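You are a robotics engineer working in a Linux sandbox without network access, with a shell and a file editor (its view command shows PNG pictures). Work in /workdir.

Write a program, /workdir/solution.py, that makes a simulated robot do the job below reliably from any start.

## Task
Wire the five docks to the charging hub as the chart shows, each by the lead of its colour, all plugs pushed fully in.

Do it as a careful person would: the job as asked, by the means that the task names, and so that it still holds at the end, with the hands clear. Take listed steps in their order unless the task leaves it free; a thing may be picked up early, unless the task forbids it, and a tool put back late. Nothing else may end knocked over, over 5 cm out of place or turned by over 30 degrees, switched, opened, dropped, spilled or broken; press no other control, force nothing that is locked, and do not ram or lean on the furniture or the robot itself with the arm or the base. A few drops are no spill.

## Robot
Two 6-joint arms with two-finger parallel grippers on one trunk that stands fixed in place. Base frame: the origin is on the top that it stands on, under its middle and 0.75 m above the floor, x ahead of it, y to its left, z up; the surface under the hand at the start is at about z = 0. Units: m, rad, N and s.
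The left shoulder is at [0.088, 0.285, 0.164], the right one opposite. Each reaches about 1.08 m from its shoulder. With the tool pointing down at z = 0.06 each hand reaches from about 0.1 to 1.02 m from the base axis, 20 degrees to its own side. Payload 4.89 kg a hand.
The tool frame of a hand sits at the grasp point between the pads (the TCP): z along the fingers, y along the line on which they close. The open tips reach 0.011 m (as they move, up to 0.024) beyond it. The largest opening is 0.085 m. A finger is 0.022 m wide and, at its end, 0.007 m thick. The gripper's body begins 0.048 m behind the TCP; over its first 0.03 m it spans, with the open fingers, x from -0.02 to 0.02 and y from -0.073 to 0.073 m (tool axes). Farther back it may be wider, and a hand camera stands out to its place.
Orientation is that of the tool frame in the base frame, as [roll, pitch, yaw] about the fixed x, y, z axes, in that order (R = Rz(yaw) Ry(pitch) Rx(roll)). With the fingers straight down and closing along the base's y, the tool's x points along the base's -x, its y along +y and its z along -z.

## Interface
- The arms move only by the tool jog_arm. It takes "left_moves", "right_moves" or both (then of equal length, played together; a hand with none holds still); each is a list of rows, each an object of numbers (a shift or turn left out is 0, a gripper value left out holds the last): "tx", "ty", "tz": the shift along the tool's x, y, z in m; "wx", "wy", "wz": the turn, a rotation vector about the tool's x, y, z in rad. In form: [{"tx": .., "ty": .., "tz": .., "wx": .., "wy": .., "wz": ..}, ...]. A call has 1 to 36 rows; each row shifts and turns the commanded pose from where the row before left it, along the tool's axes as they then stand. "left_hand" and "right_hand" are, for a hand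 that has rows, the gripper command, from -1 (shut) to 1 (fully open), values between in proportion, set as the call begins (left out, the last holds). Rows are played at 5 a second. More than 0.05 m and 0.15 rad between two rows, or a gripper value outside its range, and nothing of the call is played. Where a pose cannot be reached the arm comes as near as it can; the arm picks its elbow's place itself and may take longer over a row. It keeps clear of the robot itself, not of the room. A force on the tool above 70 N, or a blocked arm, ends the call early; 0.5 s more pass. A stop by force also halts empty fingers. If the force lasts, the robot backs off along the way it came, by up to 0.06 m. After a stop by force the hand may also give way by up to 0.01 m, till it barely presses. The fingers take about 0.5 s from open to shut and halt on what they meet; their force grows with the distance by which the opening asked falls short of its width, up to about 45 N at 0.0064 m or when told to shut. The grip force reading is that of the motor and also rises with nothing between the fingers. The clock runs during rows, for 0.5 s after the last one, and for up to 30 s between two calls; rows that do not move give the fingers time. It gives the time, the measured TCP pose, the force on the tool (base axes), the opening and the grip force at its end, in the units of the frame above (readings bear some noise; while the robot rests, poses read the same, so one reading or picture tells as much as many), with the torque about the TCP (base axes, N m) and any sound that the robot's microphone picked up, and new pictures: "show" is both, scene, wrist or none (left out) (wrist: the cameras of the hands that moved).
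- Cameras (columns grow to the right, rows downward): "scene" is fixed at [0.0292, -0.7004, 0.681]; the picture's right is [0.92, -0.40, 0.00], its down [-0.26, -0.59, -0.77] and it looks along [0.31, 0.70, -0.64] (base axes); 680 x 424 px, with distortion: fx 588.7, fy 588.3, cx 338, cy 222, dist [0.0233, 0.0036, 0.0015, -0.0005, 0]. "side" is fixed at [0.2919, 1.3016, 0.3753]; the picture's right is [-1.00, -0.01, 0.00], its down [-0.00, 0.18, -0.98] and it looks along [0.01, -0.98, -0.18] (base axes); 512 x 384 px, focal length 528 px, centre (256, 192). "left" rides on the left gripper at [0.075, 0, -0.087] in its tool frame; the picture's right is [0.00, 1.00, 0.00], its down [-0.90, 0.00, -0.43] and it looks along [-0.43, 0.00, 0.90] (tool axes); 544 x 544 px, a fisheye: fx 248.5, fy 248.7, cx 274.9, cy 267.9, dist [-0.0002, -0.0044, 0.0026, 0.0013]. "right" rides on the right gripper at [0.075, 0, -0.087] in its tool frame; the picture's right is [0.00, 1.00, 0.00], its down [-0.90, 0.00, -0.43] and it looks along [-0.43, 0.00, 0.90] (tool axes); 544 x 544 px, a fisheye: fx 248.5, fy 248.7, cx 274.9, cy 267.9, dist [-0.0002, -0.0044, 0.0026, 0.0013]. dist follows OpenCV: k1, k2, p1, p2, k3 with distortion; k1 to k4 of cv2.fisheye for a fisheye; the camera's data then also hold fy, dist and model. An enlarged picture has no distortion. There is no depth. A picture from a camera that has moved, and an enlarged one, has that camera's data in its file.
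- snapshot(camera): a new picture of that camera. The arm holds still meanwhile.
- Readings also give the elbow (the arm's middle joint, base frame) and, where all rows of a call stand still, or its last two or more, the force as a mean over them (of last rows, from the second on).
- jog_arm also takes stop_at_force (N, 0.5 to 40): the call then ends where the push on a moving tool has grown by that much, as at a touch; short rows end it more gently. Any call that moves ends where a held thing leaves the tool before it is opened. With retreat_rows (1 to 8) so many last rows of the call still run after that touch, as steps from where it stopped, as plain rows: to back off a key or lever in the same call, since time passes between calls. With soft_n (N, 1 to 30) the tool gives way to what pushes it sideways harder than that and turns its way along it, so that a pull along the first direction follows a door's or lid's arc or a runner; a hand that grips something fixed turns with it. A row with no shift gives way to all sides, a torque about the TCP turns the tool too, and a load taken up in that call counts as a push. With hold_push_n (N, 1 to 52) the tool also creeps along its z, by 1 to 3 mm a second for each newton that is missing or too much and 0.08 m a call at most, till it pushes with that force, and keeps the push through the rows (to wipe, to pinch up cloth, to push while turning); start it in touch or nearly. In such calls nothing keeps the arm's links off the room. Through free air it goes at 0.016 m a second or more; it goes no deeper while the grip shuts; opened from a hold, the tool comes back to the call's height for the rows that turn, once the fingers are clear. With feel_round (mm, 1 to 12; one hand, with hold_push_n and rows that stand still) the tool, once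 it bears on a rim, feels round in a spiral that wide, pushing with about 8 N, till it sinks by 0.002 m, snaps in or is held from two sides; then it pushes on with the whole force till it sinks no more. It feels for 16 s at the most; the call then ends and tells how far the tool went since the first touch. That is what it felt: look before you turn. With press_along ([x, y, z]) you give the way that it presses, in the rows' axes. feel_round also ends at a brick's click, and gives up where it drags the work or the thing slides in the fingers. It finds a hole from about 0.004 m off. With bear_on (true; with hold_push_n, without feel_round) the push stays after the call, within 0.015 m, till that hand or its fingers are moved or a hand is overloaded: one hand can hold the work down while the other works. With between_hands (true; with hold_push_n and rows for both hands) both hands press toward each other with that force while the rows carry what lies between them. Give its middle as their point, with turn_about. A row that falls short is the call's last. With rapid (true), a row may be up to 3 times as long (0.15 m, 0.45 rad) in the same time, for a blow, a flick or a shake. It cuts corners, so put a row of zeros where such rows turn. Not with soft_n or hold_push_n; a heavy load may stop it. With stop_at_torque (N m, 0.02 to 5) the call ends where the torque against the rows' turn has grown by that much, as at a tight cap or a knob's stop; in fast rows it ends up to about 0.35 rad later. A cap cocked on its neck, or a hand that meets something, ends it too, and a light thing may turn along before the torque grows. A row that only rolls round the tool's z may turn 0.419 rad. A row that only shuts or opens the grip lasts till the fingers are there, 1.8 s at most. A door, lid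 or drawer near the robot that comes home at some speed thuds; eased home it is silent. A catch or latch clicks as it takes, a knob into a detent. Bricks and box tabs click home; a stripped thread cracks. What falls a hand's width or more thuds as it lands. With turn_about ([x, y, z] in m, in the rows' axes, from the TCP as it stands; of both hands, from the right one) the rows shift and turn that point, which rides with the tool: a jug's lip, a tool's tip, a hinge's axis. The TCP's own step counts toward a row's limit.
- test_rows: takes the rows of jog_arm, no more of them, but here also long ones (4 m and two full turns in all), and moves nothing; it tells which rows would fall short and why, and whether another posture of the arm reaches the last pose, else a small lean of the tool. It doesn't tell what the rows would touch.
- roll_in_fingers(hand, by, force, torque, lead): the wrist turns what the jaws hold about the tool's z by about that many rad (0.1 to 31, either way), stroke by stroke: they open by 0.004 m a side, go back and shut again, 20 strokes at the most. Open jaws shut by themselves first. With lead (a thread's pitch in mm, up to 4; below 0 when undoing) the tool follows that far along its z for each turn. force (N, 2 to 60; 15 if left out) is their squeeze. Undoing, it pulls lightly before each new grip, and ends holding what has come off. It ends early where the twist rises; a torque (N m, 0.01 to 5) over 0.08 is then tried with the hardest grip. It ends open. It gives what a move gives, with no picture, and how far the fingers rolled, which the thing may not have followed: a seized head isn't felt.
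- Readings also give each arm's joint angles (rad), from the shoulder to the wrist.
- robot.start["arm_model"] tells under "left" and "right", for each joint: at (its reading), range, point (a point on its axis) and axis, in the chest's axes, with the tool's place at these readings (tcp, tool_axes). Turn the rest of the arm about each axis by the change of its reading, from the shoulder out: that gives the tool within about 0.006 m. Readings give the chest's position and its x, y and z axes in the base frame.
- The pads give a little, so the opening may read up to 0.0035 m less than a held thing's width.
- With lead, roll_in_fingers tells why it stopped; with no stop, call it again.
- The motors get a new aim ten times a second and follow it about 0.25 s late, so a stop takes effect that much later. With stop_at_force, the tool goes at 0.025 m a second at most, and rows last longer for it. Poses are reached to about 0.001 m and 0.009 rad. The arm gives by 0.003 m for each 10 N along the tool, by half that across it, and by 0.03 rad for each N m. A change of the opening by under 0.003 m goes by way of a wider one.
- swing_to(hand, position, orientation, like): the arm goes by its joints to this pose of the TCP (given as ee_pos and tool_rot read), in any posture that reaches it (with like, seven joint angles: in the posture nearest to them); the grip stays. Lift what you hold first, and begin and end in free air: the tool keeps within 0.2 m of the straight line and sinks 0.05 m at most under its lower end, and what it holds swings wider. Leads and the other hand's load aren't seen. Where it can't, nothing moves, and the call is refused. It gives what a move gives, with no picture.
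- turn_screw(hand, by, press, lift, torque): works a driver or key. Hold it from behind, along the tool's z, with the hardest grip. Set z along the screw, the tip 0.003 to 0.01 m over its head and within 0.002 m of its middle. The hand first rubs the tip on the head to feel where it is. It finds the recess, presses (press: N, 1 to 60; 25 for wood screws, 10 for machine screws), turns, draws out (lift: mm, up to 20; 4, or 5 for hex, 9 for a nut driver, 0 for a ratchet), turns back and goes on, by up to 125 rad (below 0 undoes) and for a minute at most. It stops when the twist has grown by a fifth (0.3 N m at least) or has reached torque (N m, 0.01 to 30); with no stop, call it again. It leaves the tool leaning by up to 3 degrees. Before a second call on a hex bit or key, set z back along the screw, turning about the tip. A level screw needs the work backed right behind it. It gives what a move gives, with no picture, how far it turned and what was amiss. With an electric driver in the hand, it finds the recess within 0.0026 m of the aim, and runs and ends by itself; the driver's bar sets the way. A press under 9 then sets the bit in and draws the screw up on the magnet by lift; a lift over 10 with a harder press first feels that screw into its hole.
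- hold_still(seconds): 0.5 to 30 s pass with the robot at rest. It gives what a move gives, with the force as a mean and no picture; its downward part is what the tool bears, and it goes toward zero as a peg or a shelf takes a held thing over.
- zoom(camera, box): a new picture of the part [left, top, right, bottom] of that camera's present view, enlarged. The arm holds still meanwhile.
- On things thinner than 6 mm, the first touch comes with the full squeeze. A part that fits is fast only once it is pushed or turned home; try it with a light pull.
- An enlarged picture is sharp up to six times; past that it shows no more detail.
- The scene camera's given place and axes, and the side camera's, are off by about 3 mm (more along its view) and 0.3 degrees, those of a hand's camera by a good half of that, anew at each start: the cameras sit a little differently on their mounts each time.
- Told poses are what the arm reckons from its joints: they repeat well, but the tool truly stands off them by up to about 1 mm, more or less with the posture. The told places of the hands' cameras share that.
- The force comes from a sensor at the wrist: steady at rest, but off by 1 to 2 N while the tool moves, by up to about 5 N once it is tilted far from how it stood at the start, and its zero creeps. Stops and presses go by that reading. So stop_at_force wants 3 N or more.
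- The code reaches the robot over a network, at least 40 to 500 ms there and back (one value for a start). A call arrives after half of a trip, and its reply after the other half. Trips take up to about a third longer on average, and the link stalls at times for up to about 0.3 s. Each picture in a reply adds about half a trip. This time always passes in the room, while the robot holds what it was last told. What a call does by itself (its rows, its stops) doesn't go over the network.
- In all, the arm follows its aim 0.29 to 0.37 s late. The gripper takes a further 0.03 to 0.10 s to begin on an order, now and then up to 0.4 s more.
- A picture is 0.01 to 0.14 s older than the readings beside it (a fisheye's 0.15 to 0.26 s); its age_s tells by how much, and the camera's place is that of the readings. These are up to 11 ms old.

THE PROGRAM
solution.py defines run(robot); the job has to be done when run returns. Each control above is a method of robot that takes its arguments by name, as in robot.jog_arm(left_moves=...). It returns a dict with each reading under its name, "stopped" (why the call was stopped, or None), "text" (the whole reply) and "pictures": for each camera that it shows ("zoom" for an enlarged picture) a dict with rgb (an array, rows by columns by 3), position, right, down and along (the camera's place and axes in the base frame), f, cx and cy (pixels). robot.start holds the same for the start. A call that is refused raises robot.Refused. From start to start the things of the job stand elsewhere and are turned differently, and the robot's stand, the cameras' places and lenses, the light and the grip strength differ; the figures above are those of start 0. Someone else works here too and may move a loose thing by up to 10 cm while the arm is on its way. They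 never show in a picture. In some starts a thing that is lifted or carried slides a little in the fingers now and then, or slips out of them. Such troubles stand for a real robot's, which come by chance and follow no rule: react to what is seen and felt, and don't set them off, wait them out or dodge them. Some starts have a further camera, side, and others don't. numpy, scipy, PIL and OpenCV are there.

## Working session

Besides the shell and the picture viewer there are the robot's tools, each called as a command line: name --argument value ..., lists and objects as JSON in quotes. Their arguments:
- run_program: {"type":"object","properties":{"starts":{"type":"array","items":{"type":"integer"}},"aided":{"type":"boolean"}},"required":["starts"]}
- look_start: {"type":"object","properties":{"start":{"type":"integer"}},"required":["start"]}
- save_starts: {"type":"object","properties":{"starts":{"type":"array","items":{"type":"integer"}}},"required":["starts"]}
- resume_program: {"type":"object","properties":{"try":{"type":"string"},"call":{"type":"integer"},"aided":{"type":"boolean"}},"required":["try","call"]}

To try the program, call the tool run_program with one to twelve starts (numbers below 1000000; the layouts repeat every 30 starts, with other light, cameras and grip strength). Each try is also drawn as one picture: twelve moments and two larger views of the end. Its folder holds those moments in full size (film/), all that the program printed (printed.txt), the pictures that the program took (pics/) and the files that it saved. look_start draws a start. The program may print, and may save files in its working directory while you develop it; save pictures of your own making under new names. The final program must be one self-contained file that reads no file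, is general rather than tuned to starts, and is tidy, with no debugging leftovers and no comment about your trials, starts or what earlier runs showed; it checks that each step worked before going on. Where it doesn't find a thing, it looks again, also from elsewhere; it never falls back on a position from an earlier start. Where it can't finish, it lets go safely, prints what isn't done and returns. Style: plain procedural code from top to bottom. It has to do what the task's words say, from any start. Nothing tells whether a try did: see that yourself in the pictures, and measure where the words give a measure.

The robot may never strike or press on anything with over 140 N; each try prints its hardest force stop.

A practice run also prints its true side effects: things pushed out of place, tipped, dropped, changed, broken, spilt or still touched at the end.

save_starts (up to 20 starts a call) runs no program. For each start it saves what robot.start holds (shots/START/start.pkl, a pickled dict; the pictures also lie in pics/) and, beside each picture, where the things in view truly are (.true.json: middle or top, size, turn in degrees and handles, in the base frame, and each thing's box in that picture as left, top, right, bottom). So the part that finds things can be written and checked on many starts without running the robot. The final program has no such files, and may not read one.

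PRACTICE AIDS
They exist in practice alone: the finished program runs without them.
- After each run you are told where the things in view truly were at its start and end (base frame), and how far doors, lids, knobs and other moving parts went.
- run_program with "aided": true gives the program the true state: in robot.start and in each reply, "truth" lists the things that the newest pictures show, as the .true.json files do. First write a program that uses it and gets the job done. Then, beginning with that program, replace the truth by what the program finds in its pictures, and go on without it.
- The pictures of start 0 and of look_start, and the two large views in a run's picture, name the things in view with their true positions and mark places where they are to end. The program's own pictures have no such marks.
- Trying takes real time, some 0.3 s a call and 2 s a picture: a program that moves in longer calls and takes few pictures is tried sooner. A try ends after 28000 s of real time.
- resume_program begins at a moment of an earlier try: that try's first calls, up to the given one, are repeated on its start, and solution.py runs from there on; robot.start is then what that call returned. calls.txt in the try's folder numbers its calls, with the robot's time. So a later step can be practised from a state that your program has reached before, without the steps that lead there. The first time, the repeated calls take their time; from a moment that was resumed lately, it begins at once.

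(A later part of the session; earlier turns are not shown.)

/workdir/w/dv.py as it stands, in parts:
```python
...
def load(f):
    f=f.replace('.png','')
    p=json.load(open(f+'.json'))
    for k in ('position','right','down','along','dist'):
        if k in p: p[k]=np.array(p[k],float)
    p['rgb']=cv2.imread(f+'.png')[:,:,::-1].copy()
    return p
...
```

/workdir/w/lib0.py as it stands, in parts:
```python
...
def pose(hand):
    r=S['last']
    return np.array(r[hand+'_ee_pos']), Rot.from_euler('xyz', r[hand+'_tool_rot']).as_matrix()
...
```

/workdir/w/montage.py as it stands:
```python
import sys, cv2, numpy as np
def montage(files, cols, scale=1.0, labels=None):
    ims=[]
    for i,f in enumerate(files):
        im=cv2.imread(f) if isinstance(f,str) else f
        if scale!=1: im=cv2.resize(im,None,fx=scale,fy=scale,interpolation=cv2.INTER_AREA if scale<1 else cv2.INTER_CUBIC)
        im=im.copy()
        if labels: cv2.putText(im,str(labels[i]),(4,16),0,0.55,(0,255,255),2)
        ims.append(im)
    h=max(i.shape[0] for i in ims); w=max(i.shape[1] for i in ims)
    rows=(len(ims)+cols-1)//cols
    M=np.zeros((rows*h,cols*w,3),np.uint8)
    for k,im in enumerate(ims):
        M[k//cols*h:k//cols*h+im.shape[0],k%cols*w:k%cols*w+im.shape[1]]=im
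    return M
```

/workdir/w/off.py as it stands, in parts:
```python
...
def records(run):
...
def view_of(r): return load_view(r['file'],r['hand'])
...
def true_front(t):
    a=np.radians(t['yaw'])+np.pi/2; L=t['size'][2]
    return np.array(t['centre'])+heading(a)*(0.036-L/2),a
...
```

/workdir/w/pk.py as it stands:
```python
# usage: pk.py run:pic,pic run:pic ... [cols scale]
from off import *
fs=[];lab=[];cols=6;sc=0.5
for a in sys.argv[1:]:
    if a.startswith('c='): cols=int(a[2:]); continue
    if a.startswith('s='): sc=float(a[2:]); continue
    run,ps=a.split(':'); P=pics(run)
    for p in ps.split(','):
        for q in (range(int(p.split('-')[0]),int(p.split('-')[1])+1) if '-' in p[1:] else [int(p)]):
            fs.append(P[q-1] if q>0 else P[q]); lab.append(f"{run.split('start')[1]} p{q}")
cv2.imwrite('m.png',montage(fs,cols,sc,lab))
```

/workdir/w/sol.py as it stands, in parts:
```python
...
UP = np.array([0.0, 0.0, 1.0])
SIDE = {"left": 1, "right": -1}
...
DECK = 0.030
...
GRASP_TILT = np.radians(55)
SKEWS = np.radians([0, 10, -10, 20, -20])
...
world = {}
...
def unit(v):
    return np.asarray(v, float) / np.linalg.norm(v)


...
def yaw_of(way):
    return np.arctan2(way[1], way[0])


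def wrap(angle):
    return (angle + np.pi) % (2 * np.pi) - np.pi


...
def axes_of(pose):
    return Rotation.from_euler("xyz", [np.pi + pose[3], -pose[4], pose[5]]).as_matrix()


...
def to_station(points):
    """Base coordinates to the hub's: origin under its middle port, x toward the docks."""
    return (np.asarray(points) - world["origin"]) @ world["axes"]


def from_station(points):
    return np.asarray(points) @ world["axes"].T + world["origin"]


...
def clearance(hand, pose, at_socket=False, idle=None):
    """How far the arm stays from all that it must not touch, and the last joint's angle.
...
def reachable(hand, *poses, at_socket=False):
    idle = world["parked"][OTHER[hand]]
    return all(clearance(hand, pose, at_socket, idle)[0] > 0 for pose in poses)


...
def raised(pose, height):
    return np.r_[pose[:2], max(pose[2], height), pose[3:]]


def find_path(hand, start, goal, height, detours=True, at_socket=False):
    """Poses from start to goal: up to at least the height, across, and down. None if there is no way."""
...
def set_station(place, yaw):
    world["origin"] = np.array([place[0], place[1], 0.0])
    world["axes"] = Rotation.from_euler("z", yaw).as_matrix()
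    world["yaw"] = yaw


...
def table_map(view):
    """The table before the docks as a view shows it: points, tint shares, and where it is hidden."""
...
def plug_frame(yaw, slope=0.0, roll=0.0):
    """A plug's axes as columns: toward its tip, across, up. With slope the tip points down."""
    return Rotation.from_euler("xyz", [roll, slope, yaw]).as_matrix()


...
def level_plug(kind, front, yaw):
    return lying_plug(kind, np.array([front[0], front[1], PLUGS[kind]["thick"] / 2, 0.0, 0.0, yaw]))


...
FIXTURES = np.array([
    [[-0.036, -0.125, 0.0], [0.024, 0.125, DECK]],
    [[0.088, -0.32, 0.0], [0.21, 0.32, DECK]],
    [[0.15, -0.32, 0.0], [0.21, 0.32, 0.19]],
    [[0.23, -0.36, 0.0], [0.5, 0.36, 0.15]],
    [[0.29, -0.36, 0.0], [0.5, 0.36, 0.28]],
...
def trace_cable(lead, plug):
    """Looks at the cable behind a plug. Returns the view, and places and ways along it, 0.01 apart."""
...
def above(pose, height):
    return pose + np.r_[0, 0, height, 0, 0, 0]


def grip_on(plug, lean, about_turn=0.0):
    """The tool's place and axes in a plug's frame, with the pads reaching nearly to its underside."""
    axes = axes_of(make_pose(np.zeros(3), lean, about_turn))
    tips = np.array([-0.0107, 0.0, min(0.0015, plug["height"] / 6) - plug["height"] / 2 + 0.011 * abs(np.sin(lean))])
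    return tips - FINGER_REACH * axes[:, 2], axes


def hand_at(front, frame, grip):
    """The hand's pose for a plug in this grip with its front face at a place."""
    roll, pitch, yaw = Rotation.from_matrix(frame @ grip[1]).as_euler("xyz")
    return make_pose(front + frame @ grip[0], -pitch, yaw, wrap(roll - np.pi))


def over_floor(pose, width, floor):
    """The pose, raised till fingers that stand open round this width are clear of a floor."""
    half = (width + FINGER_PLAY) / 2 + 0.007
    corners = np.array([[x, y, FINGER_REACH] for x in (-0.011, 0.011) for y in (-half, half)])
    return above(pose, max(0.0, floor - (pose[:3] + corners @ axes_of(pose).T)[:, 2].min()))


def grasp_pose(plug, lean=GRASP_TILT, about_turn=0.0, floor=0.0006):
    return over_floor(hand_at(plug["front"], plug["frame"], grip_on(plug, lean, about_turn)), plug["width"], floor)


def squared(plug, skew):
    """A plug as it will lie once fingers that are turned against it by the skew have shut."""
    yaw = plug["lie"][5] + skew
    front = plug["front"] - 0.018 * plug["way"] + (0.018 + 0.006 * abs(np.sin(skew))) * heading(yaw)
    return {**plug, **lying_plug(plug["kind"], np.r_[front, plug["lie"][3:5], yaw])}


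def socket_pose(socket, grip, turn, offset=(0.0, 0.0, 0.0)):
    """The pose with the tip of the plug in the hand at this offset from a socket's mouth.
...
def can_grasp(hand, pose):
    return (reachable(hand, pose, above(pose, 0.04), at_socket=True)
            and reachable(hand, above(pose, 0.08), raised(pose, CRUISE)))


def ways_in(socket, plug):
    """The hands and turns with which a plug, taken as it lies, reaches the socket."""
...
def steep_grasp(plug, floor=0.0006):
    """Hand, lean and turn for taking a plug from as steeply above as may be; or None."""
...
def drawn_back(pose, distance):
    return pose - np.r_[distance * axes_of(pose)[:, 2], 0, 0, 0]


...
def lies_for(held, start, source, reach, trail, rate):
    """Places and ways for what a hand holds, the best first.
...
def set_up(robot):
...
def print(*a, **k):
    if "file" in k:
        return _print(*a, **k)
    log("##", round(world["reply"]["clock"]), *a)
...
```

```bash
cd /workdir && for s in 37 56; do echo "=== $s"; grep '^##' runs/017_start$s/log.txt | sed 's/ \+/ /g; s/^## //; s/true slope.*err/e/; s/{.feel_round.: /r/' | grep -v "inhand\|_plug True\|other end" | cut -c1-130; done
```

```text
=== 37
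93 [('yellow', 0.0, -0.135), ('blue', 0.08, 0.135), ('white', -0.08, -0.27), ('red', 0.04, 0.27), ('green', -0.04, 0.0)]
102 yellow hub wide pic 27 [0.318 0.157] [ -1. -0. -87.] low 0 views 2 mis 0.01 e [-1.2 1. -0.4]
180 press wide right 0 r4} [ 0.1 0. -8.5] {'snap'}
204 yellow dock round pic 32 [ 0.151 -0.187] [ 0. 8. -173.] low 0 views 2 mis 0.01 e [-1.4 -0.3 0.2]
239 press round right 0 r4} [ -0.1 0.4 -10.6] {'snap'}
262 blue hub wide pic 38 [0.174 0.005] [ -5. -1. -61.] low 0 views 2 mis 0.01 e [-2.1 0. 0.3]
314 press wide right 0 r4} [-0.5 0.3 -7.6] {'snap'}
337 blue dock round pic 43 [0.225 0.144] [ 0. -1. 143.] low 0 views 2 mis 0.01 e [-1.3 -0. -0.4]
seat_plug False 0.0 s to 337.0
laid True left [0.16 0.14] [ 0. -1. 157.] 1.3 s
380 blue dock round pic 48 [0.151 0.133] [ 0. -0. 151.] low 0 views 2 mis 0.01 e [-1. -0.1 -0.5]
419 press round left 0 r4} [ -0.5 -0.2 -10.6] {'snap'}
444 white hub wide pic 55 [ 0.26 -0.26] [ 1. -0. 90.] low 0 views 2 mis 0.05 e [-0.9 -0. -0.4]
seat_plug False 0.0 s to 444.2
laid True left [ 0.15 -0.03] [ -0. 0. -74.] 2.8 s
484 white hub wide pic 62 [ 0.154 -0.026] [-4. -1. 95.] low 0 views 2 mis 0.04 e [-0.7 -1.4 0.3]
556 press wide left 0 r4} [-1. 1.5 -8.4] {'snap'}
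580 white dock flat pic 67 [0.163 0.01 ] [ -8. 5. 161.] low 0 views 2 mis 0.04 e [-0.3 0.4 0.8]
624 press flat left 0 r4} [-3. 0.9 -7.7] {'snap'}
648 red hub wide pic 73 [0.097 0.058] [ -3. 1. -57.] low 0 views 2 mis 0.03 e [-1.5 0.9 -0.1]
717 press wide right 0 r4} [-1. 1. -6.5] {'snap'}
740 red dock flat pic 78 [0.171 0.14 ] [ 5. -1. 160.] low 0 views 2 mis 0.02 e [-0.3 -0.2 0.5]
778 press flat right 0 r4} [-1.2 0.4 -7. ] {'snap'}
804 green hub wide pic 84 [ 0.228 -0.066] [ 1. -0. 69.] low 0 views 2 mis 0.01 e [-1.6 -0.7 -0.3]
skew 10
897 press wide left 0 r7} [-1.7 0. -6.3] {'snap'}
920 green dock flat pic 89 [0.158 0.052] [ 5. 5. 168.] low 0 views 2 mis 0.01 e [-0.2 -0.4 0.7]
980 press flat left 0 r7} [-1.7 -2.3 -6.8] set()
984 press flat left 0 {'rows': 15, 'soft_n': 2} [-3.5 -3. -8.4] set()
1013 press flat left 0 r10} [ 3.4 0.6 -7.1] set()
1017 press flat left 0 {'rows': 15, 'soft_n': 2} [ 1.8 0.1 -8.7] set()
1021 green lead, dock end: the plug did not go in
laid True left [ 0.17 -0.08] [ 0. 55. 177.] 1.7 s
1036 check {'pop'}
1050 TRUTH BAD yellow hub [-18. -0.8 5. ] 90
1050 check set()
1080 yellow hub wide pic 137 [ 0.312 -0.042] [ 1. 1. 49.] low 28 views 2 mis 0.09 e [-1.7 -0.9 -1.6]
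seat_plug False 0.0 s to 1080.0
laid True left [ 0.31 -0.31] [ -0. -1. 115.] 0.9 s
1125 yellow hub wide pic 147 [ 0.322 -0.276] [ 70. -7. -48.] low 0 views 2 mis 0.06 e [-2.2 0.1 -0.7]
seat_plug False 0.0 s to 1124.9
laid True right [ 0.25 -0.3 ] [46. 5. 74.] 0.7 s
1178 yellow hub wide pic 157 [ 0.24 -0.277] [ 51. 1. -72.] low 0 views 2 mis 0.07 e [-0.9 1. -1. ]
seat_plug False 0.0 s to 1177.7
laid True right [ 0.34 -0.2 ] [ 47. -1. 147.] 0.6 s
1216 yellow hub wide pic 167 [ 0.326 -0.218] [ 89. -3. -59.] low 0 views 2 mis 0.06 e [-1.5 0.4 0.2]
seat_plug False 0.0 s to 1216.3
laid True right [ 0.27 -0.34] [46. 2. 81.] 0.7 s
1242 check {'pop'}
1257 TRUTH BAD white hub [ 98. 11.2 -12. ] 46
1257 TRUTH BAD white dock [ 1.7 3.3 16. ] 10
1335 white lead, hub end: no loose white plug is to be seen
1423 white lead, hub end: no loose white plug is to be seen
1510 white lead, hub end: no loose white plug is to be seen
1596 white lead, hub end: no loose white plug is to be seen
1665 white lead, hub end: no loose white plug is to be seen
1752 white lead, hub end: no loose white plug is to be seen
CAP
=== 56
85 [('yellow', 0.0, -0.135), ('white', -0.08, -0.27), ('blue', 0.08, 0.135), ('red', 0.04, 0.27), ('green', -0.04, 0.0)]
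93 yellow hub wide pic 27 [0.319 0.109] [ -2. -1. -103.] low 0 views 2 mis 0.03 e [-0.8 0.5 -0.1]
152 press wide left 0 r4} [-0.9 1.1 -8.6] {'snap'}
174 yellow dock round pic 32 [ 0.155 -0.28 ] [ 0. 0. -160.] low 0 views 2 mis 0.03 e [ 1.1 0.4 -0.6]
220 press round right 0 r4} [ -0.7 -0.4 -10.7] {'snap'}
244 white hub wide pic 42 [ 0.317 -0.283] [-7. -1. 61.] low 0 views 2 mis 0.04 e [-1.1 -0.4 0.4]
seat_plug False 0.0 s to 244.2
laid True right [ 0.15 -0.03] [ 0. 1. -75.] 2.0 s
280 white hub wide pic 51 [ 0.151 -0.018] [ -3. -1. 105.] low 0 views 2 mis 0.04 e [ 0. -1.3 0. ]
352 press wide left 0 r4} [-1.3 0.3 -8. ] {'snap'}
374 white dock flat pic 57 [ 0.171 -0.044] [ -6. 3. 161.] low 0 views 2 mis 0.03 e [ 0.9 -1. 0.4]
407 press flat left 0 r4} [-0.9 -0.3 -5.8] {'snap'}
430 blue hub wide pic 63 [0.189 0.001] [ -3. -1. -105.] low 0 views 2 mis 0.01 e [-0.2 0.3 -0. ]
487 press wide right 0 r4} [-0.5 0.1 -8.9] {'snap'}
509 blue dock round pic 68 [0.227 0.241] [ 0. -0. 122.] low 0 views 2 mis 0.01 e [-0.7 -0.9 -0.5]
547 press round right 0 r4} [ 0.1 -0.3 -8.8] {'snap'}
581 red hub wide pic 75 [0.101 0.004] [ 0. 0. -62.] low 0 views 1 mis 0.01 e [-0.4 0. -0.5]
seat_plug False 0.0 s to 580.7
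move_plug False 0.0 s to 580.7
624 red lead, hub end: the fingers hold 1 mm
640 red hub wide pic 80 [0.101 0.004] [ -2. 0. -62.] low 0 views 2 mis 0.02 e [-0.7 0.3 -0.1]
seat_plug False 0.0 s to 639.5
move_plug False 0.0 s to 639.5
laid False left [0.05 0.08] [ -0. 12. -54.] 3.2 s
tow_plug False 3.4 s to 659.6
laid False left [0.05 0.08] [ -0. 12. -54.] 5.5 s
689 red hub wide pic 86 [0.101 0.004] [ -2. 0. -62.] low 0 views 2 mis 0.02 e [-0.7 0. -0.1]
seat_plug False 0.0 s to 689.0
move_plug False 0.0 s to 689.0
laid False left [0.05 0.08] [ -0. 12. -54.] 3.3 s
tow_plug False 3.5 s to 709.1
laid False left [0.05 0.08] [ -0. 12. -54.] 5.4 s
739 red hub wide pic 92 [0.101 0.004] [ -3. 1. -61.] low 0 views 2 mis 0.02 e [-0.8 0.4 -0.1]
seat_plug False 0.0 s to 739.0
move_plug False 0.0 s to 739.0
763 red lead, hub end: the fingers hold 1 mm
779 red hub wide pic 97 [0.101 0.004] [ -3. 0. -61.] low 0 views 2 mis 0.02 e [-0.8 -0.6 -0.1]
seat_plug False 0.0 s to 779.0
move_plug False 0.0 s to 779.0
laid False left [0.05 0.08] [ 0. 12. -54.] 4.1 s
tow_plug False 4.3 s to 800.2
laid False left [0.05 0.08] [ 0. 12. -54.] 7.0 s
832 red hub wide pic 103 [0.101 0.003] [ -2. 1. -61.] low 0 views 2 mis 0.02 e [-0.3 0. -0.1]
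seat_plug False 0.0 s to 832.2
move_plug False 0.0 s to 832.2
856 red lead, hub end: the fingers hold 1 mm
872 red hub wide pic 108 [0.101 0.003] [ -2. 0. -61.] low 0 views 2 mis 0.02 e [-0.3 0.1 -0.1]
seat_plug False 0.0 s to 871.6
move_plug False 0.0 s to 871.6
896 red lead, hub end: the fingers hold 1 mm
912 red hub wide pic 113 [0.101 0.003] [ -2. 1. -61.] low 0 views 2 mis 0.02 e [-0.3 0.1 -0. ]
seat_plug False 0.0 s to 911.5
move_plug False 0.0 s to 911.5
laid False left [0.05 0.08] [ -0. 12. -53.] 3.9 s
tow_plug False 4.1 s to 931.9
laid False left [0.05 0.08] [ -0. 12. -53.] 6.6 s
964 red hub wide pic 119 [0.102 0.003] [ -2. 0. -61.] low 0 views 2 mis 0.02 e [-1. 0.5 -0.1]
seat_plug False 0.0 s to 964.1
move_plug False 0.0 s to 964.1
laid False left [0.05 0.08] [ -0. 12. -53.] 3.8 s
tow_plug False 4.1 s to 984.4
laid False left [0.05 0.08] [ -0. 12. -53.] 6.3 s
1016 red hub wide pic 125 [0.102 0.003] [ -2. 0. -61.] low 0 views 2 mis 0.02 e [-0.9 0.5 -0.2]
seat_plug False 0.0 s to 1015.8
move_plug False 0.0 s to 1015.8
laid False left [0.05 0.08] [ 0. 12. -53.] 4.1 s
tow_plug False 4.4 s to 1037.0
laid False left [0.05 0.08] [ 0. 12. -53.] 7.0 s
1069 red hub wide pic 131 [0.102 0.002] [ -2. 1. -61.] low 0 views 2 mis 0.03 e [-0.7 0.2 -0. ]
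seat_plug False 0.0 s to 1069.2
move_plug False 0.0 s to 1069.2
1094 red lead, hub end: the fingers hold 1 mm
1109 red hub wide pic 136 [0.102 0.003] [ -2. 0. -60.] low 0 views 2 mis 0.02 e [-1. 0.4 -0.1]
seat_plug False 0.0 s to 1109.4
move_plug False 0.0 s to 1109.4
laid False left [0.05 0.08] [ 0. 12. -53.] 3.1 s
tow_plug False 3.3 s to 1129.7
laid False left [0.05 0.08] [ 0. 12. -53.] 5.3 s
1159 green hub wide pic 142 [ 0.098 -0.164] [ 4. -1. 109.] low 0 views 2 mis 0.02 e [ 0.2 -0.7 0.1]
skew 20
1222 press wide left 0 r4} [-0.8 0.5 -8.1] {'snap'}
1244 green dock flat pic 147 [0.213 0.046] [ 5. 10. 153.] low 0 views 2 mis 0.01 e [ 0.5 -1. -0.1]
1255 green lead, dock end: the fingers came down on something
1263 green dock flat pic 151 [0.217 0.044] [ 3. 7. 157.] low 0 views 2 mis 0.01 e [ 0.9 -0.2 0.1]
laid True left [ 0.15 -0.15] [ 0. 7. -143.] 1.8 s
1295 green dock flat pic 156 [ 0.134 -0.16 ] [ -4. -1. -151.] low 0 views 2 mis 0.01 e [ 0.7 -0.3 0.4]
1353 press flat left 0 r7} [-0.5 -1. -7.4] set()
1356 press flat left 0 {'rows': 15, 'soft_n': 2} [-1.8 -0.7 -8.9] set()
1383 press flat left 0 r10} [ 2.7 -0.5 -8.2] set()
1386 press flat left 0 {'rows': 15, 'soft_n': 2} [ 1.7 -0.7 -8.8] set()
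1390 green lead, dock end: the plug did not go in
laid True left [ 0.17 -0.11] [ 0. 55. 169.] 1.2 s
1404 check {'pop'}
1415 TRUTH BAD yellow hub [-41.5 8.7 3. ] 109
1415 check set()
1441 yellow hub wide pic 197 [ 0.298 -0.085] [ 0. 0. -6.] low 0 views 1 mis 0.17 e [ 2.2 8.6 -28.5]
seat_plug False 0.0 s to 1441.3
1449 yellow lead, hub end: the plug is no longer where it was
1465 yellow hub wide pic 207 [ 0.272 -0.091] [ -3. 45. 170.] low 18 views 2 mis 0.18 e [-0.5 -0.3 2.5]
seat_plug False 0.0 s to 1464.7
laid True left [ 0.26 -0.32] [ -0. 46. -124.] 0.7 s
1502 yellow hub wide pic 217 [ 0.257 -0.312] [-54. -14. 77.] low 0 views 2 mis 0.3 e [0.5 1.3 6.4]
seat_plug False 0.0 s to 1502.4
1532 yellow lead, hub end: the fingers hold 2 mm
1571 yellow hub wide pic 246 [ 0.253 -0.309] [54. 18. 81.] low 0 views 2 mis 0.21 e [ 1.9 -0. 7.7]
tow_plug False 0.1 s to 1574.9
1620 yellow hub wide pic 278 [ 0.253 -0.31 ] [53. 18. 81.] low 0 views 2 mis 0.21 e [ 1.8 -0.4 7.7]
seat_plug False 0.0 s to 1620.1
1639 yellow lead, hub end: the plug is no longer where it was
1670 yellow hub wide pic 300 [ 0.368 -0.296] [-46. 0. 158.] low 0 views 1 mis 0.28 e [131.4 21.5 3.6]
seat_plug False 0.0 s to 1669.6
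1688 yellow lead, hub end: the plug is no longer where it was
1698 yellow hub wide pic 309 [ 0.254 -0.309] [54. 19. 81.] low 0 views 2 mis 0.19 e [2.5 0.1 7.7]
seat_plug False 0.0 s to 1698.5
1718 yellow lead, hub end: the plug is no longer where it was
1777 yellow hub wide pic 341 [ 0.253 -0.309] [54. 18. 81.] low 0 views 2 mis 0.21 e [ 1.8 -0.2 7.6]
tow_plug False 0.2 s to 1791.6
CAP
```

```bash
cd /workdir/w && cat > t19.py <<'EOF'
from off import *
import time, pickle
class R: pass
r=R(); r.start=pickle.load(open('/workdir/shots/1/start.pkl','rb'))
set_up(r); world['fixtures']=FIXTURES
set_station([0.324,0],0)
for lean in (55,60,63,66):
    pl=level_plug('flat',np.zeros(3),0); g=grip_on(pl,np.radians(lean))
    p=socket_pose({'place':from_station([0.112,0,DECK]),'kind':'flat'},g,0,[0,0,-0.006])
    print(lean,to_station(p[:3]),'cam',to_station(p[:3]+axes_of(p)@[0.08,0,-0.098]))
for ox in (0.274,0.324,0.374):
  for oy in (0.05,0,-0.05,-0.1):
    set_station([ox,oy],0); out=[]
    for py,dy,kind in ((0.08,0.135,'round'),(0.04,0.27,'flat'),(0,-0.135,'round'),(-0.04,0,'flat'),(-0.08,-0.27,'flat')):
        s={'place':from_station([0.112,dy,DECK]),'kind':kind}; pl=level_plug(kind,np.zeros(3),0); g=grip_on(pl,GRASP_TILT)
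        for hand,turn in ways_in(s,pl):
            back=drawn_back(socket_pose(s,g,0,[0,0,-0.006]),0.045); side=np.sign(dy-py); best=0
            for a in np.arange(0.01,0.101,0.01):
                o=back+np.r_[0,side*a,0.035,0,0,0]
                if reachable(hand,o,raised(o,0.25),at_socket=True): best=a
                else: break
            if best<0.095: out.append((dy,hand,round(best,2)))
    print(ox,oy,out)
EOF
python3 t19.py; grep -n "t=92[2-9]\|t=9[34][0-9]" ../runs/017_start45/log.txt | cut -c1-200; python3 pk.py 017_start56:73,76,77,78,79,215,216,217 c=4 s=0.7
```

```text
55 [ 0.0922 -0.      0.06  ] cam [-0.0296  0.      0.0943]
60 [ 0.0934 -0.      0.0611] cam [-0.0249  0.      0.1059]
63 [ 0.0942 -0.      0.0616] cam [-0.0216  0.      0.1126]
66 [ 0.0951 -0.      0.0622] cam [-0.0179  0.      0.1192]
0.274 0.05 [(0.135, 'right', np.float64(0.09)), (0.135, 'left', np.float64(0.04)), (0.27, 'right', 0), (-0.27, 'left', np.float64(0.05))]
0.274 0 [(0.135, 'left', np.float64(0.09)), (0.27, 'right', 0), (-0.135, 'right', np.float64(0.09)), (-0.27, 'left', 0)]
0.274 -0.05 [(0.27, 'right', np.float64(0.05)), (-0.135, 'right', np.float64(0.04)), (-0.135, 'left', np.float64(0.09)), (-0.27, 'left', 0)]
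0.274 -0.1 [(0.27, 'left', np.float64(0.05)), (-0.135, 'left', np.float64(0.04)), (-0.27, 'left', 0)]
0.324 0.05 [(0.135, 'left', np.float64(0.09)), (0.27, 'right', np.float64(0.01)), (-0.27, 'right', np.float64(0.05))]
0.324 0 [(0.27, 'right', np.float64(0.06)), (-0.27, 'left', np.float64(0.06))]
0.324 -0.05 [(0.27, 'left', np.float64(0.05)), (-0.135, 'right', np.float64(0.09)), (-0.27, 'left', np.float64(0.01))]
0.324 -0.1 [(-0.135, 'right', np.float64(0.04)), (-0.27, 'left', 0)]
0.374 0.05 [(0.27, 'right', np.float64(0.05))]
0.374 0 []
0.374 -0.05 [(-0.27, 'left', np.float64(0.05))]
0.374 -0.1 [(-0.27, 'left', 0)]
410:  [348] t=922.2 right n=3 [0.3643 0.2702 0.0583] [   0.4  -37.1 -180. ] F=[-0.2, -1.2, -0.1] w=0.0129 {'hold_push_n': 16, 'feel_round': 4} ['the right tool went since the first touch: [-0.0008, -0
412:  [349] t=923.7 right n=2 [0.3642 0.2702 0.0583] [  0.3 -37.2 180. ] F=[-1.4, -1.4, -0.7] w=0.0238 {'right_hand': -0.4376470588235295} 
413:  [350] t=926.8 right n=3 [0.3369 0.2704 0.0942] [  0.3 -37.2 180. ] F=[-0.9, -0.7, -1.2] w=0.0238 {'stop_at_force': 6} 
414:  [351] t=933.9 right n=8 [0.3367 0.1809 0.178 ] [  0.3 -37.2 179.9] F=[-1.3, -0.9, -0.8] w=0.0238 {'stop_at_force': 4} ["stopped in row 5 (right hand): the force on the tool changed by as much as
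416:  [352] t=936.8 right n=10 [0.3361 0.2693 0.0936] [   0.4  -37.2 -179.6] F=[-1.0, -2.4, -0.4] w=0.0238  
417:  [353] t=945.4 right n=7 [0.3364 0.2205 0.2499] [  0.3 -37.3 179.9] F=[-1.1, -1.6, -1.2] w=0.0238 {'stop_at_force': 4} 
419:  [354] t=948.1 right n=9 [ 0.2847 -0.0889  0.2889] [  -0.     5.5 -180. ] F=[-0.6, -0.6, -0.5] w=0.0238  
420:  [355] t=949.8 right n=2 [ 0.2847 -0.0888  0.2888] [  -0.     5.5 -180. ] F=[-0.5, -0.6, 0.0] w=0.085 {'right_hand': 1.0} 
```

View /workdir/w/m.png

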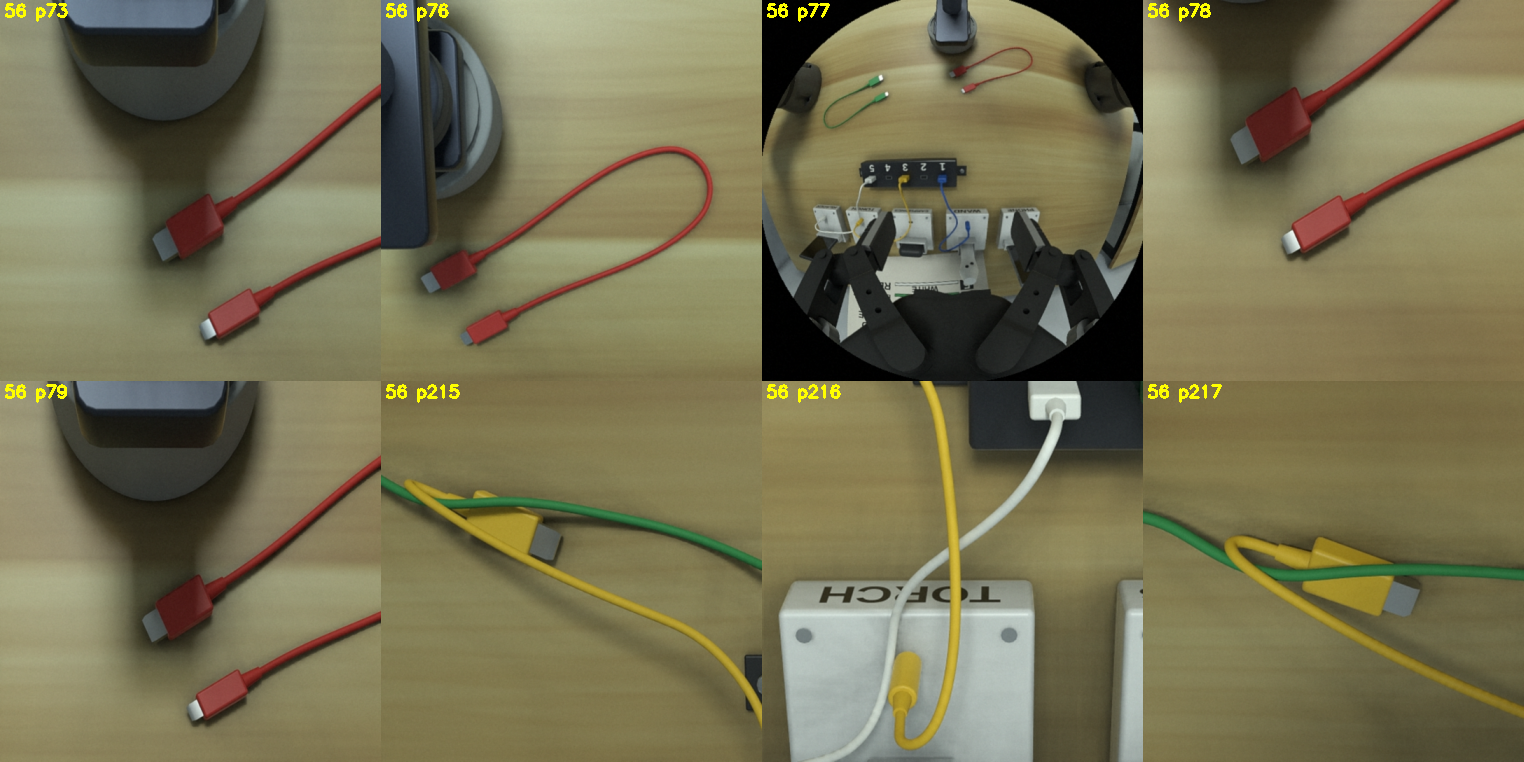

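```bash
cd /workdir/w && cat > t19.py <<'EOF'
from off import *
import time, pickle
class R: pass
r=R(); r.start=pickle.load(open('/workdir/shots/1/start.pkl','rb'))
set_up(r); world['fixtures']=FIXTURES
def swung(pose, offset, share):
    """moved by offset, the wrist following by share only"""
    axes=axes_of(pose); way=unit(0.242*axes[:,2]+(1-share)*offset*[1,1,0])
    turn=Rotation.align_vectors([way],[axes[:,2]])[0].as_matrix()
    return hand_at(pose[:3]+offset,turn,(np.zeros(3),axes))
for ox in (0.274,0.324,0.374):
  for oy in (0.05,0,-0.05,-0.1):
    set_station([ox,oy],0); out=[]
    socks=[(0.112,dy,np.sign(dy-py),kind) for py,dy,kind in ((0.08,0.135,'round'),(0.04,0.27,'flat'),(0,-0.135,'round'),(-0.04,0,'flat'),(-0.08,-0.27,'flat'))]
    socks+=[(0,py,s,'wide') for py in (0.08,0.04,0,-0.04,-0.08) for s in (1,-1)]
    for dx,dy,side,kind in socks:
        s={'place':from_station([dx,dy,DECK]),'kind':kind}; pl=level_plug(kind,np.zeros(3),0); g=grip_on(pl,GRASP_TILT)
        for hand,turn in ways_in(s,pl):
            back=drawn_back(socket_pose(s,g,0,[0,0,-0.006]),0.045); ok=[]
            for share in (1,0.5,0,-0.3):
                o=swung(back,np.array([0,side*0.09,0.035]),share)
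                if reachable(hand,(back+o)/2 if abs(back[5]-o[5])<1 else o,o,raised(o,0.25),at_socket=True): ok.append(share)
            if 1 not in ok: out.append((dx,dy,hand[0],ok))
    print(ox,oy,out)
print(np.degrees(swung(back,np.array([0,0.09,0.035]),0)[3:]))
EOF
python3 t19.py; cat > t20.py <<'EOF'
from off import *
import time, pickle, json
class R: pass
r=R(); r.start=pickle.load(open('/workdir/shots/1/start.pkl','rb'))
set_up(r); world['fixtures']=FIXTURES
for n in range(30):
    T={}
    for f in glob.glob(f'/workdir/shots/{n}/pics/*.true.json'):
        d=json.load(open(f)); d=d if isinstance(d,list) else d.get('things',d)
        for t in d: T[t['name']]=t
    if n==0: print(list(T))
    hub=[t for k,t in T.items() if 'hub' in k]
    doc=[t for k,t in T.items() if k.startswith('docked')]
    off={'phone':0.27,'wand':0.135,'earphones':0,'torch':-0.135,'reader':-0.27}
    d=[t for t in doc if t['name'].split()[1] in off][0]
    o=[d['centre'][0]-0.174,d['centre'][1]-off[d['name'].split()[1]]]
    set_station(o,0); out=[]
    for c,py in (('blue',0.08),('red',0.04),('yellow',0),('green',-0.04),('white',-0.08)):
        if c+' wide plug' not in T: out.append(c+'?'); continue
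        f,a=true_front(T[c+' wide plug']); p=level_plug('wide',f,a); s={'place':from_station([0,py,DECK]),'kind':'wide'}
        if any(can_grasp(h,grasp_pose(squared(p,k))) for k in SKEWS for h,_ in ways_in(s,p)): continue
        out.append((c,'move' if steep_grasp(p) else 'TOW',f[:2].round(2).tolist(),round(np.degrees(wrap(a)))))
    print(n,np.round(o,2),out)
EOF
python3 t20.py
```

```text
0.274 0.05 [(0.112, 0.135, 'l', [0.5, 0, -0.3]), (0.112, 0.27, 'r', [-0.3]), (0.112, -0.27, 'l', [0.5, 0, -0.3]), (0, 0.08, 'l', [0.5, 0, -0.3])]
0.274 0 [(0.112, 0.27, 'r', [0, -0.3]), (0.112, -0.27, 'l', [0, -0.3])]
0.274 -0.05 [(0.112, 0.27, 'r', [0.5, 0, -0.3]), (0.112, -0.135, 'r', [0.5, 0, -0.3]), (0.112, -0.27, 'l', [-0.3]), (0, -0.08, 'r', [0.5, 0, -0.3])]
0.274 -0.1 [(0.112, 0.27, 'l', [0.5, 0, -0.3]), (0.112, -0.135, 'l', [0.5, 0, -0.3]), (0.112, -0.27, 'l', [-0.3]), (0, -0.04, 'r', [0.5, 0, -0.3])]
0.324 0.05 [(0.112, 0.27, 'r', [0, -0.3]), (0.112, -0.27, 'r', [0.5, 0, -0.3]), (0, 0.08, 'l', [0.5, 0, -0.3])]
0.324 0 [(0.112, 0.27, 'r', [0.5, 0, -0.3]), (0.112, -0.27, 'l', [0.5, 0, -0.3])]
0.324 -0.05 [(0.112, 0.27, 'l', [0.5, 0, -0.3]), (0.112, -0.27, 'l', [0, -0.3]), (0, -0.08, 'r', [0.5, 0, -0.3])]
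0.324 -0.1 [(0.112, -0.135, 'r', [0.5, 0, -0.3]), (0.112, -0.27, 'l', [0, -0.3]), (0, -0.04, 'r', [0.5, 0, -0.3]), (0, -0.08, 'l', [0.5, 0, -0.3])]
0.374 0.05 [(0.112, 0.27, 'r', [0.5, 0, -0.3]), (0.112, 0.27, 'l', [0.5, 0, -0.3])]
0.374 0 []
0.374 -0.05 [(0.112, -0.27, 'r', [0.5, 0, -0.3]), (0.112, -0.27, 'l', [0.5, 0, -0.3])]
0.374 -0.1 [(0.112, -0.27, 'r', [0.5, -0.3]), (0.112, -0.27, 'l', [0, -0.3]), (0, -0.04, 'r', [0.5, 0, -0.3]), (0, -0.08, 'r', [0, -0.3])]
[-20.4002 -35.     180.    ]
['red charging lead', 'red wide plug', 'red small plug', 'blue charging lead', 'blue wide plug', 'blue small plug', 'green charging lead', 'green wide plug', 'green small plug', 'yellow charging lead', 'yellow wide plug', 'yellow small plug', 'white charging lead', 'white wide plug', 'white small plug', 'docked torch']
0 [0.37 0.  ] [('red', 'move', [0.21, 0.16], -73)]
1 [ 0.37 -0.1 ] [('green', 'move', [0.17, -0.3], 104)]
2 [ 0.37 -0.05] [('red', 'move', [0.23, 0.15], -77), ('green', 'move', [0.22, -0.21], 80)]
3 [ 0.37 -0.05] []
4 [0.32 0.  ] [('blue', 'move', [0.21, 0.1], -65)]
5 [ 0.37 -0.05] [('green', 'move', [0.21, -0.11], 55)]
6 [ 0.37 -0.1 ] [('white', 'move', [0.33, -0.29], 62)]
7 [ 0.32 -0.05] [('white', 'move', [0.26, -0.26], 90)]
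8 [ 0.37 -0.1 ] []Traceback (most recent call last):
  File "/workdir/w/t20.py", line 15, in <module>
    d=[t for t in doc if t['name'].split()[1] in off][0]
      ~~~~~~~~~~~~~~~~~~~~~~~~~~~~~~~~~~~~~~~~~~~~~~~^^^
IndexError: list index out of range
```

```bash
cd /workdir/w && sed -i "s/    d=\[t for t in doc if t\['name'\].split()\[1\] in off\]\[0\]/    d=([t for t in doc if t['name'].split()[1] in off]+[{'centre':[0.499,-0.049],'name':'x earphones'}])[0]/" t20.py && python3 t20.py | tail -22
```

```text
8 [ 0.37 -0.1 ] []
9 [ 0.32 -0.05] [('red', 'move', [0.17, 0.16], -87)]
10 [ 0.32 -0.05] [('red', 'move', [0.11, 0.09], -85)]
11 [0.32 0.  ] [('yellow', 'move', [0.28, 0.21], -84), ('white', 'move', [0.15, -0.14], 86)]
12 [0.32 0.  ] [('red', 'move', [0.08, 0.15], 74), ('yellow', 'move', [0.31, 0.17], -63), ('green', 'move', [0.15, -0.21], 107)]
13 [0.32 0.  ] [('green', 'move', [0.16, -0.22], 95)]
14 [ 0.37 -0.05] [('white', 'move', [0.27, -0.17], 58)]
15 [0.27 0.  ] [('red', 'move', [0.02, 0.11], -105)]
16 [0.37 0.05] [('green', 'move', [0.16, -0.13], 71)]
17 [ 0.37 -0.1 ] []
18 [0.32 0.  ] []
19 [0.37 0.  ] []
20 [ 0.37 -0.05] [('red', 'TOW', [0.1, 0.02], -60)]
21 [0.32 0.  ] [('green', 'move', [0.18, -0.09], 72), ('white', 'move', [0.29, -0.18], 63)]
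22 [0.37 0.  ] [('red', 'move', [0.22, 0.18], -89)]
23 [ 0.37 -0.1 ] [('white', 'move', [0.35, -0.3], 59)]
24 [ 0.37 -0.05] [('red', 'TOW', [0.09, 0.01], -80), ('green', 'move', [0.2, -0.2], 97)]
25 [0.37 0.05] [('blue', 'move', [0.25, 0.15], -71), ('red', 'move', [0.28, 0.27], -84)]
26 [ 0.32 -0.1 ] [('red', 'TOW', [0.1, 0.0], -62), ('white', 'move', [0.32, -0.28], 61)]
27 [0.32 0.  ] []
28 [ 0.37 -0.05] [('red', 'TOW', [0.1, -0.0], -88)]
29 [ 0.37 -0.05] []
```

```bash
cd /workdir/w && grep '^##' ../runs/017_start54/log.txt | sed 's/ \+/ /g; s/^## //; s/true slope.*err/e/; s/{.feel_round.: /r/' | grep -v "inhand\|seat_plug True\|other end" | cut -c1-130 | grep -A12 "red hub" | head -30; cat > t21.py <<'EOF'
from off import *
import time, pickle
class R: pass
r=R(); r.start=pickle.load(open('/workdir/shots/26/start.pkl','rb'))
rs=records('017_start56'); k=76
set_up(r); set_station(rs[k]['origin'],rs[k]['yaw']); world['fixtures']=FIXTURES
for h in SIDE: world['camera error'][h]=np.array(rs[k]['cam'][h])
world['table']=table_map(view_of(rs[k]))
f,a=true_front(rs[k]['T']['red wide plug']); plug={**level_plug('wide',f,a),'low':0.0}
lead={'colour':'red','tried':[]}
globals()['stand']=lambda *a:'left'; globals()['zoom']=lambda *a:view_of(rs[75])
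import off; off.stand=stand; off.zoom=zoom
seen,stretch=trace_cable(lead,plug)
off.idle_beads=lambda hand,pose=None: world['parked'][hand]
for number,(place,way) in enumerate(stretch):
    cable={**level_plug("cable", place + 0.0107 * way, yaw_of(way)), "low": 0.0, "from plug": 0.03 + 0.01 * number}
    ch=steep_grasp(cable); s=''
    if ch:
        hand,lean,turn=ch; start=grasp_pose(cable,lean,turn); grip=grip_on(cable,lean,turn); trail=cable['from plug']
        held={'lead':lead,'anchor':None}; t0=time.time()
        rate=lambda front, way: bool(steep_grasp(level_plug(plug["kind"], front - trail * way, yaw_of(-way))))
        L=lies_for(held,start[:3],plug['front'],trail+0.1,trail,rate); good=[]
        for n,(front,w) in enumerate(L[:60]):
            pose=over_floor(hand_at(front+0.002*UP,plug_frame(yaw_of(w)),grip),0.004,0.001)
            if can_grasp(hand,pose) and find_path(hand,start,above(pose,0.02),min(start[2],pose[2])+0.03,detours=False): good.append(n)
        s=f"{len(L)} {good[:4]} {L[good[0]][0] if good else ''} gap {clearance(hand,start,True)[0]:.3f} {time.time()-t0:.1f}"
    print(number,place[:2].round(3),round(np.degrees(yaw_of(way))),ch and (ch[0],round(np.degrees(ch[1])),round(ch[2])),s)
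EOF
python3 t21.py
```

```text
455 red hub wide pic 60 [0.093 0.011] [ 0. 0. -81.] low 0 views 1 mis 0.02 e [ 0.1 1.3 -0.5]
seat_plug False 0.0 s to 454.6
move_plug False 0.0 s to 454.6
laid True left [0.15 0.17] [-0. -0. 70.] 1.2 s
tow_plug True 1.3 s to 481.4
493 red hub wide pic 66 [0.116 0.087] [ -2. 1. -114.] low 0 views 2 mis 0.02 e [ 1.4 0.7 -0. ]
569 press wide right 0 r4} [-1.3 -0.5 -7.7] {'snap'}
591 red dock flat pic 71 [ 0.216 -0.152] [ -1. 8. -152.] low 0 views 2 mis 0.01 e [1.4 0.6 0.1]
628 press flat right 0 r4} [-0.3 0.3 -5.1] {'snap'}
652 blue hub wide pic 77 [0.181 0.027] [ -5. -2. -116.] low 0 views 2 mis 0.01 e [1. 0.2 0.4]
707 press wide right 0 r4} [-0.2 -1.1 -8.7] {'snap'}
735 blue dock round pic 87 [0.323 0.3 ] [ 0. -0. 113.] low 0 views 2 mis 0.01 e [ 0.7 -0.5 -0.5]
774 press round right 0 r4} [ -1. 0.8 -10.6] {'snap'}
799 green hub wide pic 93 [ 0.203 -0.2 ] [ 2. -1. 97.] low 0 views 2 mis 0.02 e [ 1.2 -1.6 -0.1]
seat_plug False 0.0 s to 799.0
laid True left [ 0.22 -0.05] [ 0. -1. 90.] 4.5 s
move_plug True 4.7 s to 839.5
850 green hub wide pic 99 [ 0.224 -0.042] [ 1. -1. 59.] low 0 views 2 mis 0.01 e [-0.4 -1.1 -0.3]
0 [0.082 0.039] 122 None 
1 [0.077 0.047] 120 None 
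2 [0.072 0.056] 122 ('right', 36, 3) 360 [2, 5, 6, 7] [0.1318 0.16   0.    ] gap 0.003 1.6
3 [0.066 0.064] 123 ('right', 36, 3) 353 [3, 5, 6, 9] [0.1318 0.16   0.    ] gap 0.005 1.5
4 [0.061 0.072] 125 ('right', 36, 3) 348 [3, 6, 8, 11] [0.1318 0.18   0.    ] gap 0.008 1.5
5 [0.055 0.081] 125 ('left', 12, 3) 342 []  gap 0.005 1.4
6 [0.049 0.089] 125 ('left', 0, 0) 335 [7, 11, 14, 16] [0.1718 0.18   0.    ] gap 0.001 1.5
7 [0.044 0.097] 125 ('left', 0, 0) 330 [15, 17, 20, 23] [0.1918 0.18   0.    ] gap 0.007 1.6
8 [0.038 0.105] 123 ('left', 0, 0) 324 [16, 23, 24, 29] [0.1918 0.2    0.    ] gap 0.014 1.6
9 [0.033 0.114] 121 ('left', 0, 0) 318 [20, 21, 32, 35] [0.1918 0.2    0.    ] gap 0.023 1.6
10 [0.028 0.123] 118 ('left', 0, 0) 317 [28, 30, 32, 38] [0.2318 0.2    0.    ] gap 0.029 1.7
11 [0.024 0.132] 114 ('left', 0, 0) 316 [33, 37, 39, 43] [0.2318 0.22   0.    ] gap 0.028 1.7
12 [0.021 0.141] 108 ('left', 0, 0) 308 [28, 37, 42, 44] [0.2318 0.22   0.    ] gap 0.020 1.7
13 [0.019 0.151] 101 ('left', 0, 0) 309 [35, 40, 41, 45] [0.2518 0.22   0.    ] gap 0.012 1.7
14 [0.02  0.161] 88 ('left', 0, 3) 310 [34, 43, 49, 52] [0.2518 0.24   0.    ] gap 0.004 1.9
15 [0.023 0.17 ] 68 ('left', 12, 0) 311 [25, 31, 35, 42] [0.2318 0.26   0.    ] gap 0.048 2.0
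16 [0.03  0.178] 46 ('right', 0, 3) 305 [4, 7, 8, 10] [0.1518 0.3    0.    ] gap 0.000 2.2
17 [0.04  0.182] 23 ('right', 0, 3) 309 [3, 6, 9, 12] [0.1518 0.3    0.    ] gap 0.008 2.3
```

```bash
cd /workdir && grep -h "_hand': -1" runs/017_start56/log.txt runs/017_start54/log.txt runs/012_start*/log.txt | grep -o "\] F=.* w=0.00[0-4][0-9]*" | sed 's/.*w=//' | sort | uniq -c | tr '\n' ';'; grep -n -B6 -A3 "fingers hold 1 mm" runs/017_start56/log.txt | head -24 | cut -c1-220; sed -n 8,22p src/30_move.py | head -0
```

```text
      2 0.0008;      4 0.0012;      1 0.0015;      9 0.0016;      3 0.0021;      1 0.0022;      2 0.0023;      2 0.0027;      4 0.0029;279-  [243] t=615.3 left n=2 [0.0509 0.0846 0.0663] [ -0.2  12.1 -54.6] F=[0.0, 0.3, 1.4] w=0.0425 {'left_hand': -0.0117647058823529} 
280-  [244] t=616.7 left n=3 [0.0515 0.0852 0.046 ] [  0.2  11.8 -54.7] F=[0.9, 0.5, 1.2] w=0.0156 {'left_hand': -0.6470588235294118} 
281-  [245] t=618.7 left n=3 [0.0523 0.0847 0.0263] [ -0.2  12.1 -54.6] F=[0.7, 0.9, 1.1] w=0.0156 {'stop_at_force': 6} 
282-  [246] t=620.3 left n=2 [0.0523 0.0847 0.0264] [ -0.2  12.1 -54.6] F=[0.5, 0.7, 0.8] w=0.0012 {'left_hand': -1.0} 
283-  [247] t=621.8 left n=2 [0.0523 0.0847 0.0264] [ -0.2  12.1 -54.6] F=[0.6, 0.7, 0.4] w=0.0121 {'left_hand': -0.7129411764705883} 
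284-  [248] t=624.0 left n=7 [0.0481 0.0902 0.1399] [ -0.2  12.1 -54.6] F=[0.3, 0.5, 0.0] w=0.0121  
285:## 624 red lead, hub end: the fingers hold 1 mm
286-  [249] t=632.0 left n=36 [0.2844 0.0029 0.2871] [  -0.3    5.6 -179.9] F=[-0.4, 0.5, 0.4] w=0.0121  
287-  [250] t=633.2 left n=2 [0.2843 0.0028 0.2872] [ -0.3   5.6 180. ] F=[0.0, 0.4, 0.4] w=0.0121  
288-  [251] t=635.0 left n=2 [0.2843 0.0028 0.2871] [ -0.3   5.6 180. ] F=[0.1, 0.2, 0.3] w=0.085 {'left_hand': 1.0} 
--
353-  [301] t=754.8 left n=2 [0.051  0.0841 0.066 ] [  0.2  11.9 -54.1] F=[0.5, 0.0, 0.5] w=0.0421 {'left_hand': -0.0117647058823529} 
354-  [302] t=756.3 left n=3 [0.0522 0.0838 0.0455] [ -0.2  12.1 -54. ] F=[0.9, 0.0, 1.0] w=0.0152 {'left_hand': -0.6470588235294118} 
355-  [303] t=758.3 left n=3 [0.0512 0.0837 0.0266] [ -0.2  12.1 -54. ] F=[0.2, 0.5, 1.4] w=0.0152 {'stop_at_force': 6} 
356-  [304] t=759.7 left n=2 [0.0511 0.0837 0.0266] [ -0.2  12.1 -53.5] F=[0.7, 1.0, 0.8] w=0.0008 {'left_hand': -1.0} 
357-  [305] t=761.1 left n=2 [0.0511 0.0836 0.0266] [  0.2  11.8 -53.6] F=[0.5, 0.7, 0.7] w=0.0121 {'left_hand': -0.7223529411764706} 
358-  [306] t=763.3 left n=7 [0.0471 0.0895 0.1397] [  0.1  11.9 -53.6] F=[0.5, 0.6, 1.0] w=0.0121  
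359:## 763 red lead, hub end: the fingers hold 1 mm
360-  [307] t=771.3 left n=36 [0.2848 0.0018 0.2869] [ -0.1   5.9 179.7] F=[-0.1, 0.4, 0.9] w=0.0121  
361-  [308] t=772.6 left n=2 [0.2847 0.0017 0.287 ] [ -0.1   5.8 179.6] F=[0.1, 0.1, 0.6] w=0.0121  
362-  [309] t=774.2 left n=2 [0.2847 0.0017 0.287 ] [ -0.1   5.8 179.6] F=[-0.1, 0.2, 0.6] w=0.085 {'left_hand': 1.0} 
--
401-  [339] t=847.5 left n=2 [0.0519 0.0831 0.0663] [  0.1  12.2 -53.4] F=[0.1, 0.2, 0.6] w=0.0425 {'left_hand': -0.0117647058823529} 
402-  [340] t=848.9 left n=3 [0.0512 0.0834 0.0458] [ -0.1  11.7 -53.7] F=[0.3, 0.6, 1.0] w=0.0152 {'left_hand': -0.6470588235294118} 
```

```bash
cd /workdir/w && ls ../runs/017_start*/leads*.json | sed 's/..\/runs\///' | tr '\n' ' '; python3 - <<'EOF'
from off import *
rs=records('017_start45'); ks=[i for i,r in enumerate(rs) if r['tag']=='check']
print(ks)
cv2.imwrite('m.png',montage([rs[k]['file'] for k in ks],6,0.46,[str(k) for k in ks]))
EOF
```

```text
017_start31/leads104.json 017_start34/leads89.json 017_start37/leads111.json 017_start37/leads169.json 017_start37/leads91.json 017_start45/leads109.json 017_start54/leads106.json 017_start56/leads158.json 017_start56/leads174.json [109, 110, 111, 112, 113, 114, 115, 116, 117, 118, 119, 120, 121, 122, 123, 124, 125, 126, 127, 128, 129, 130]
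```

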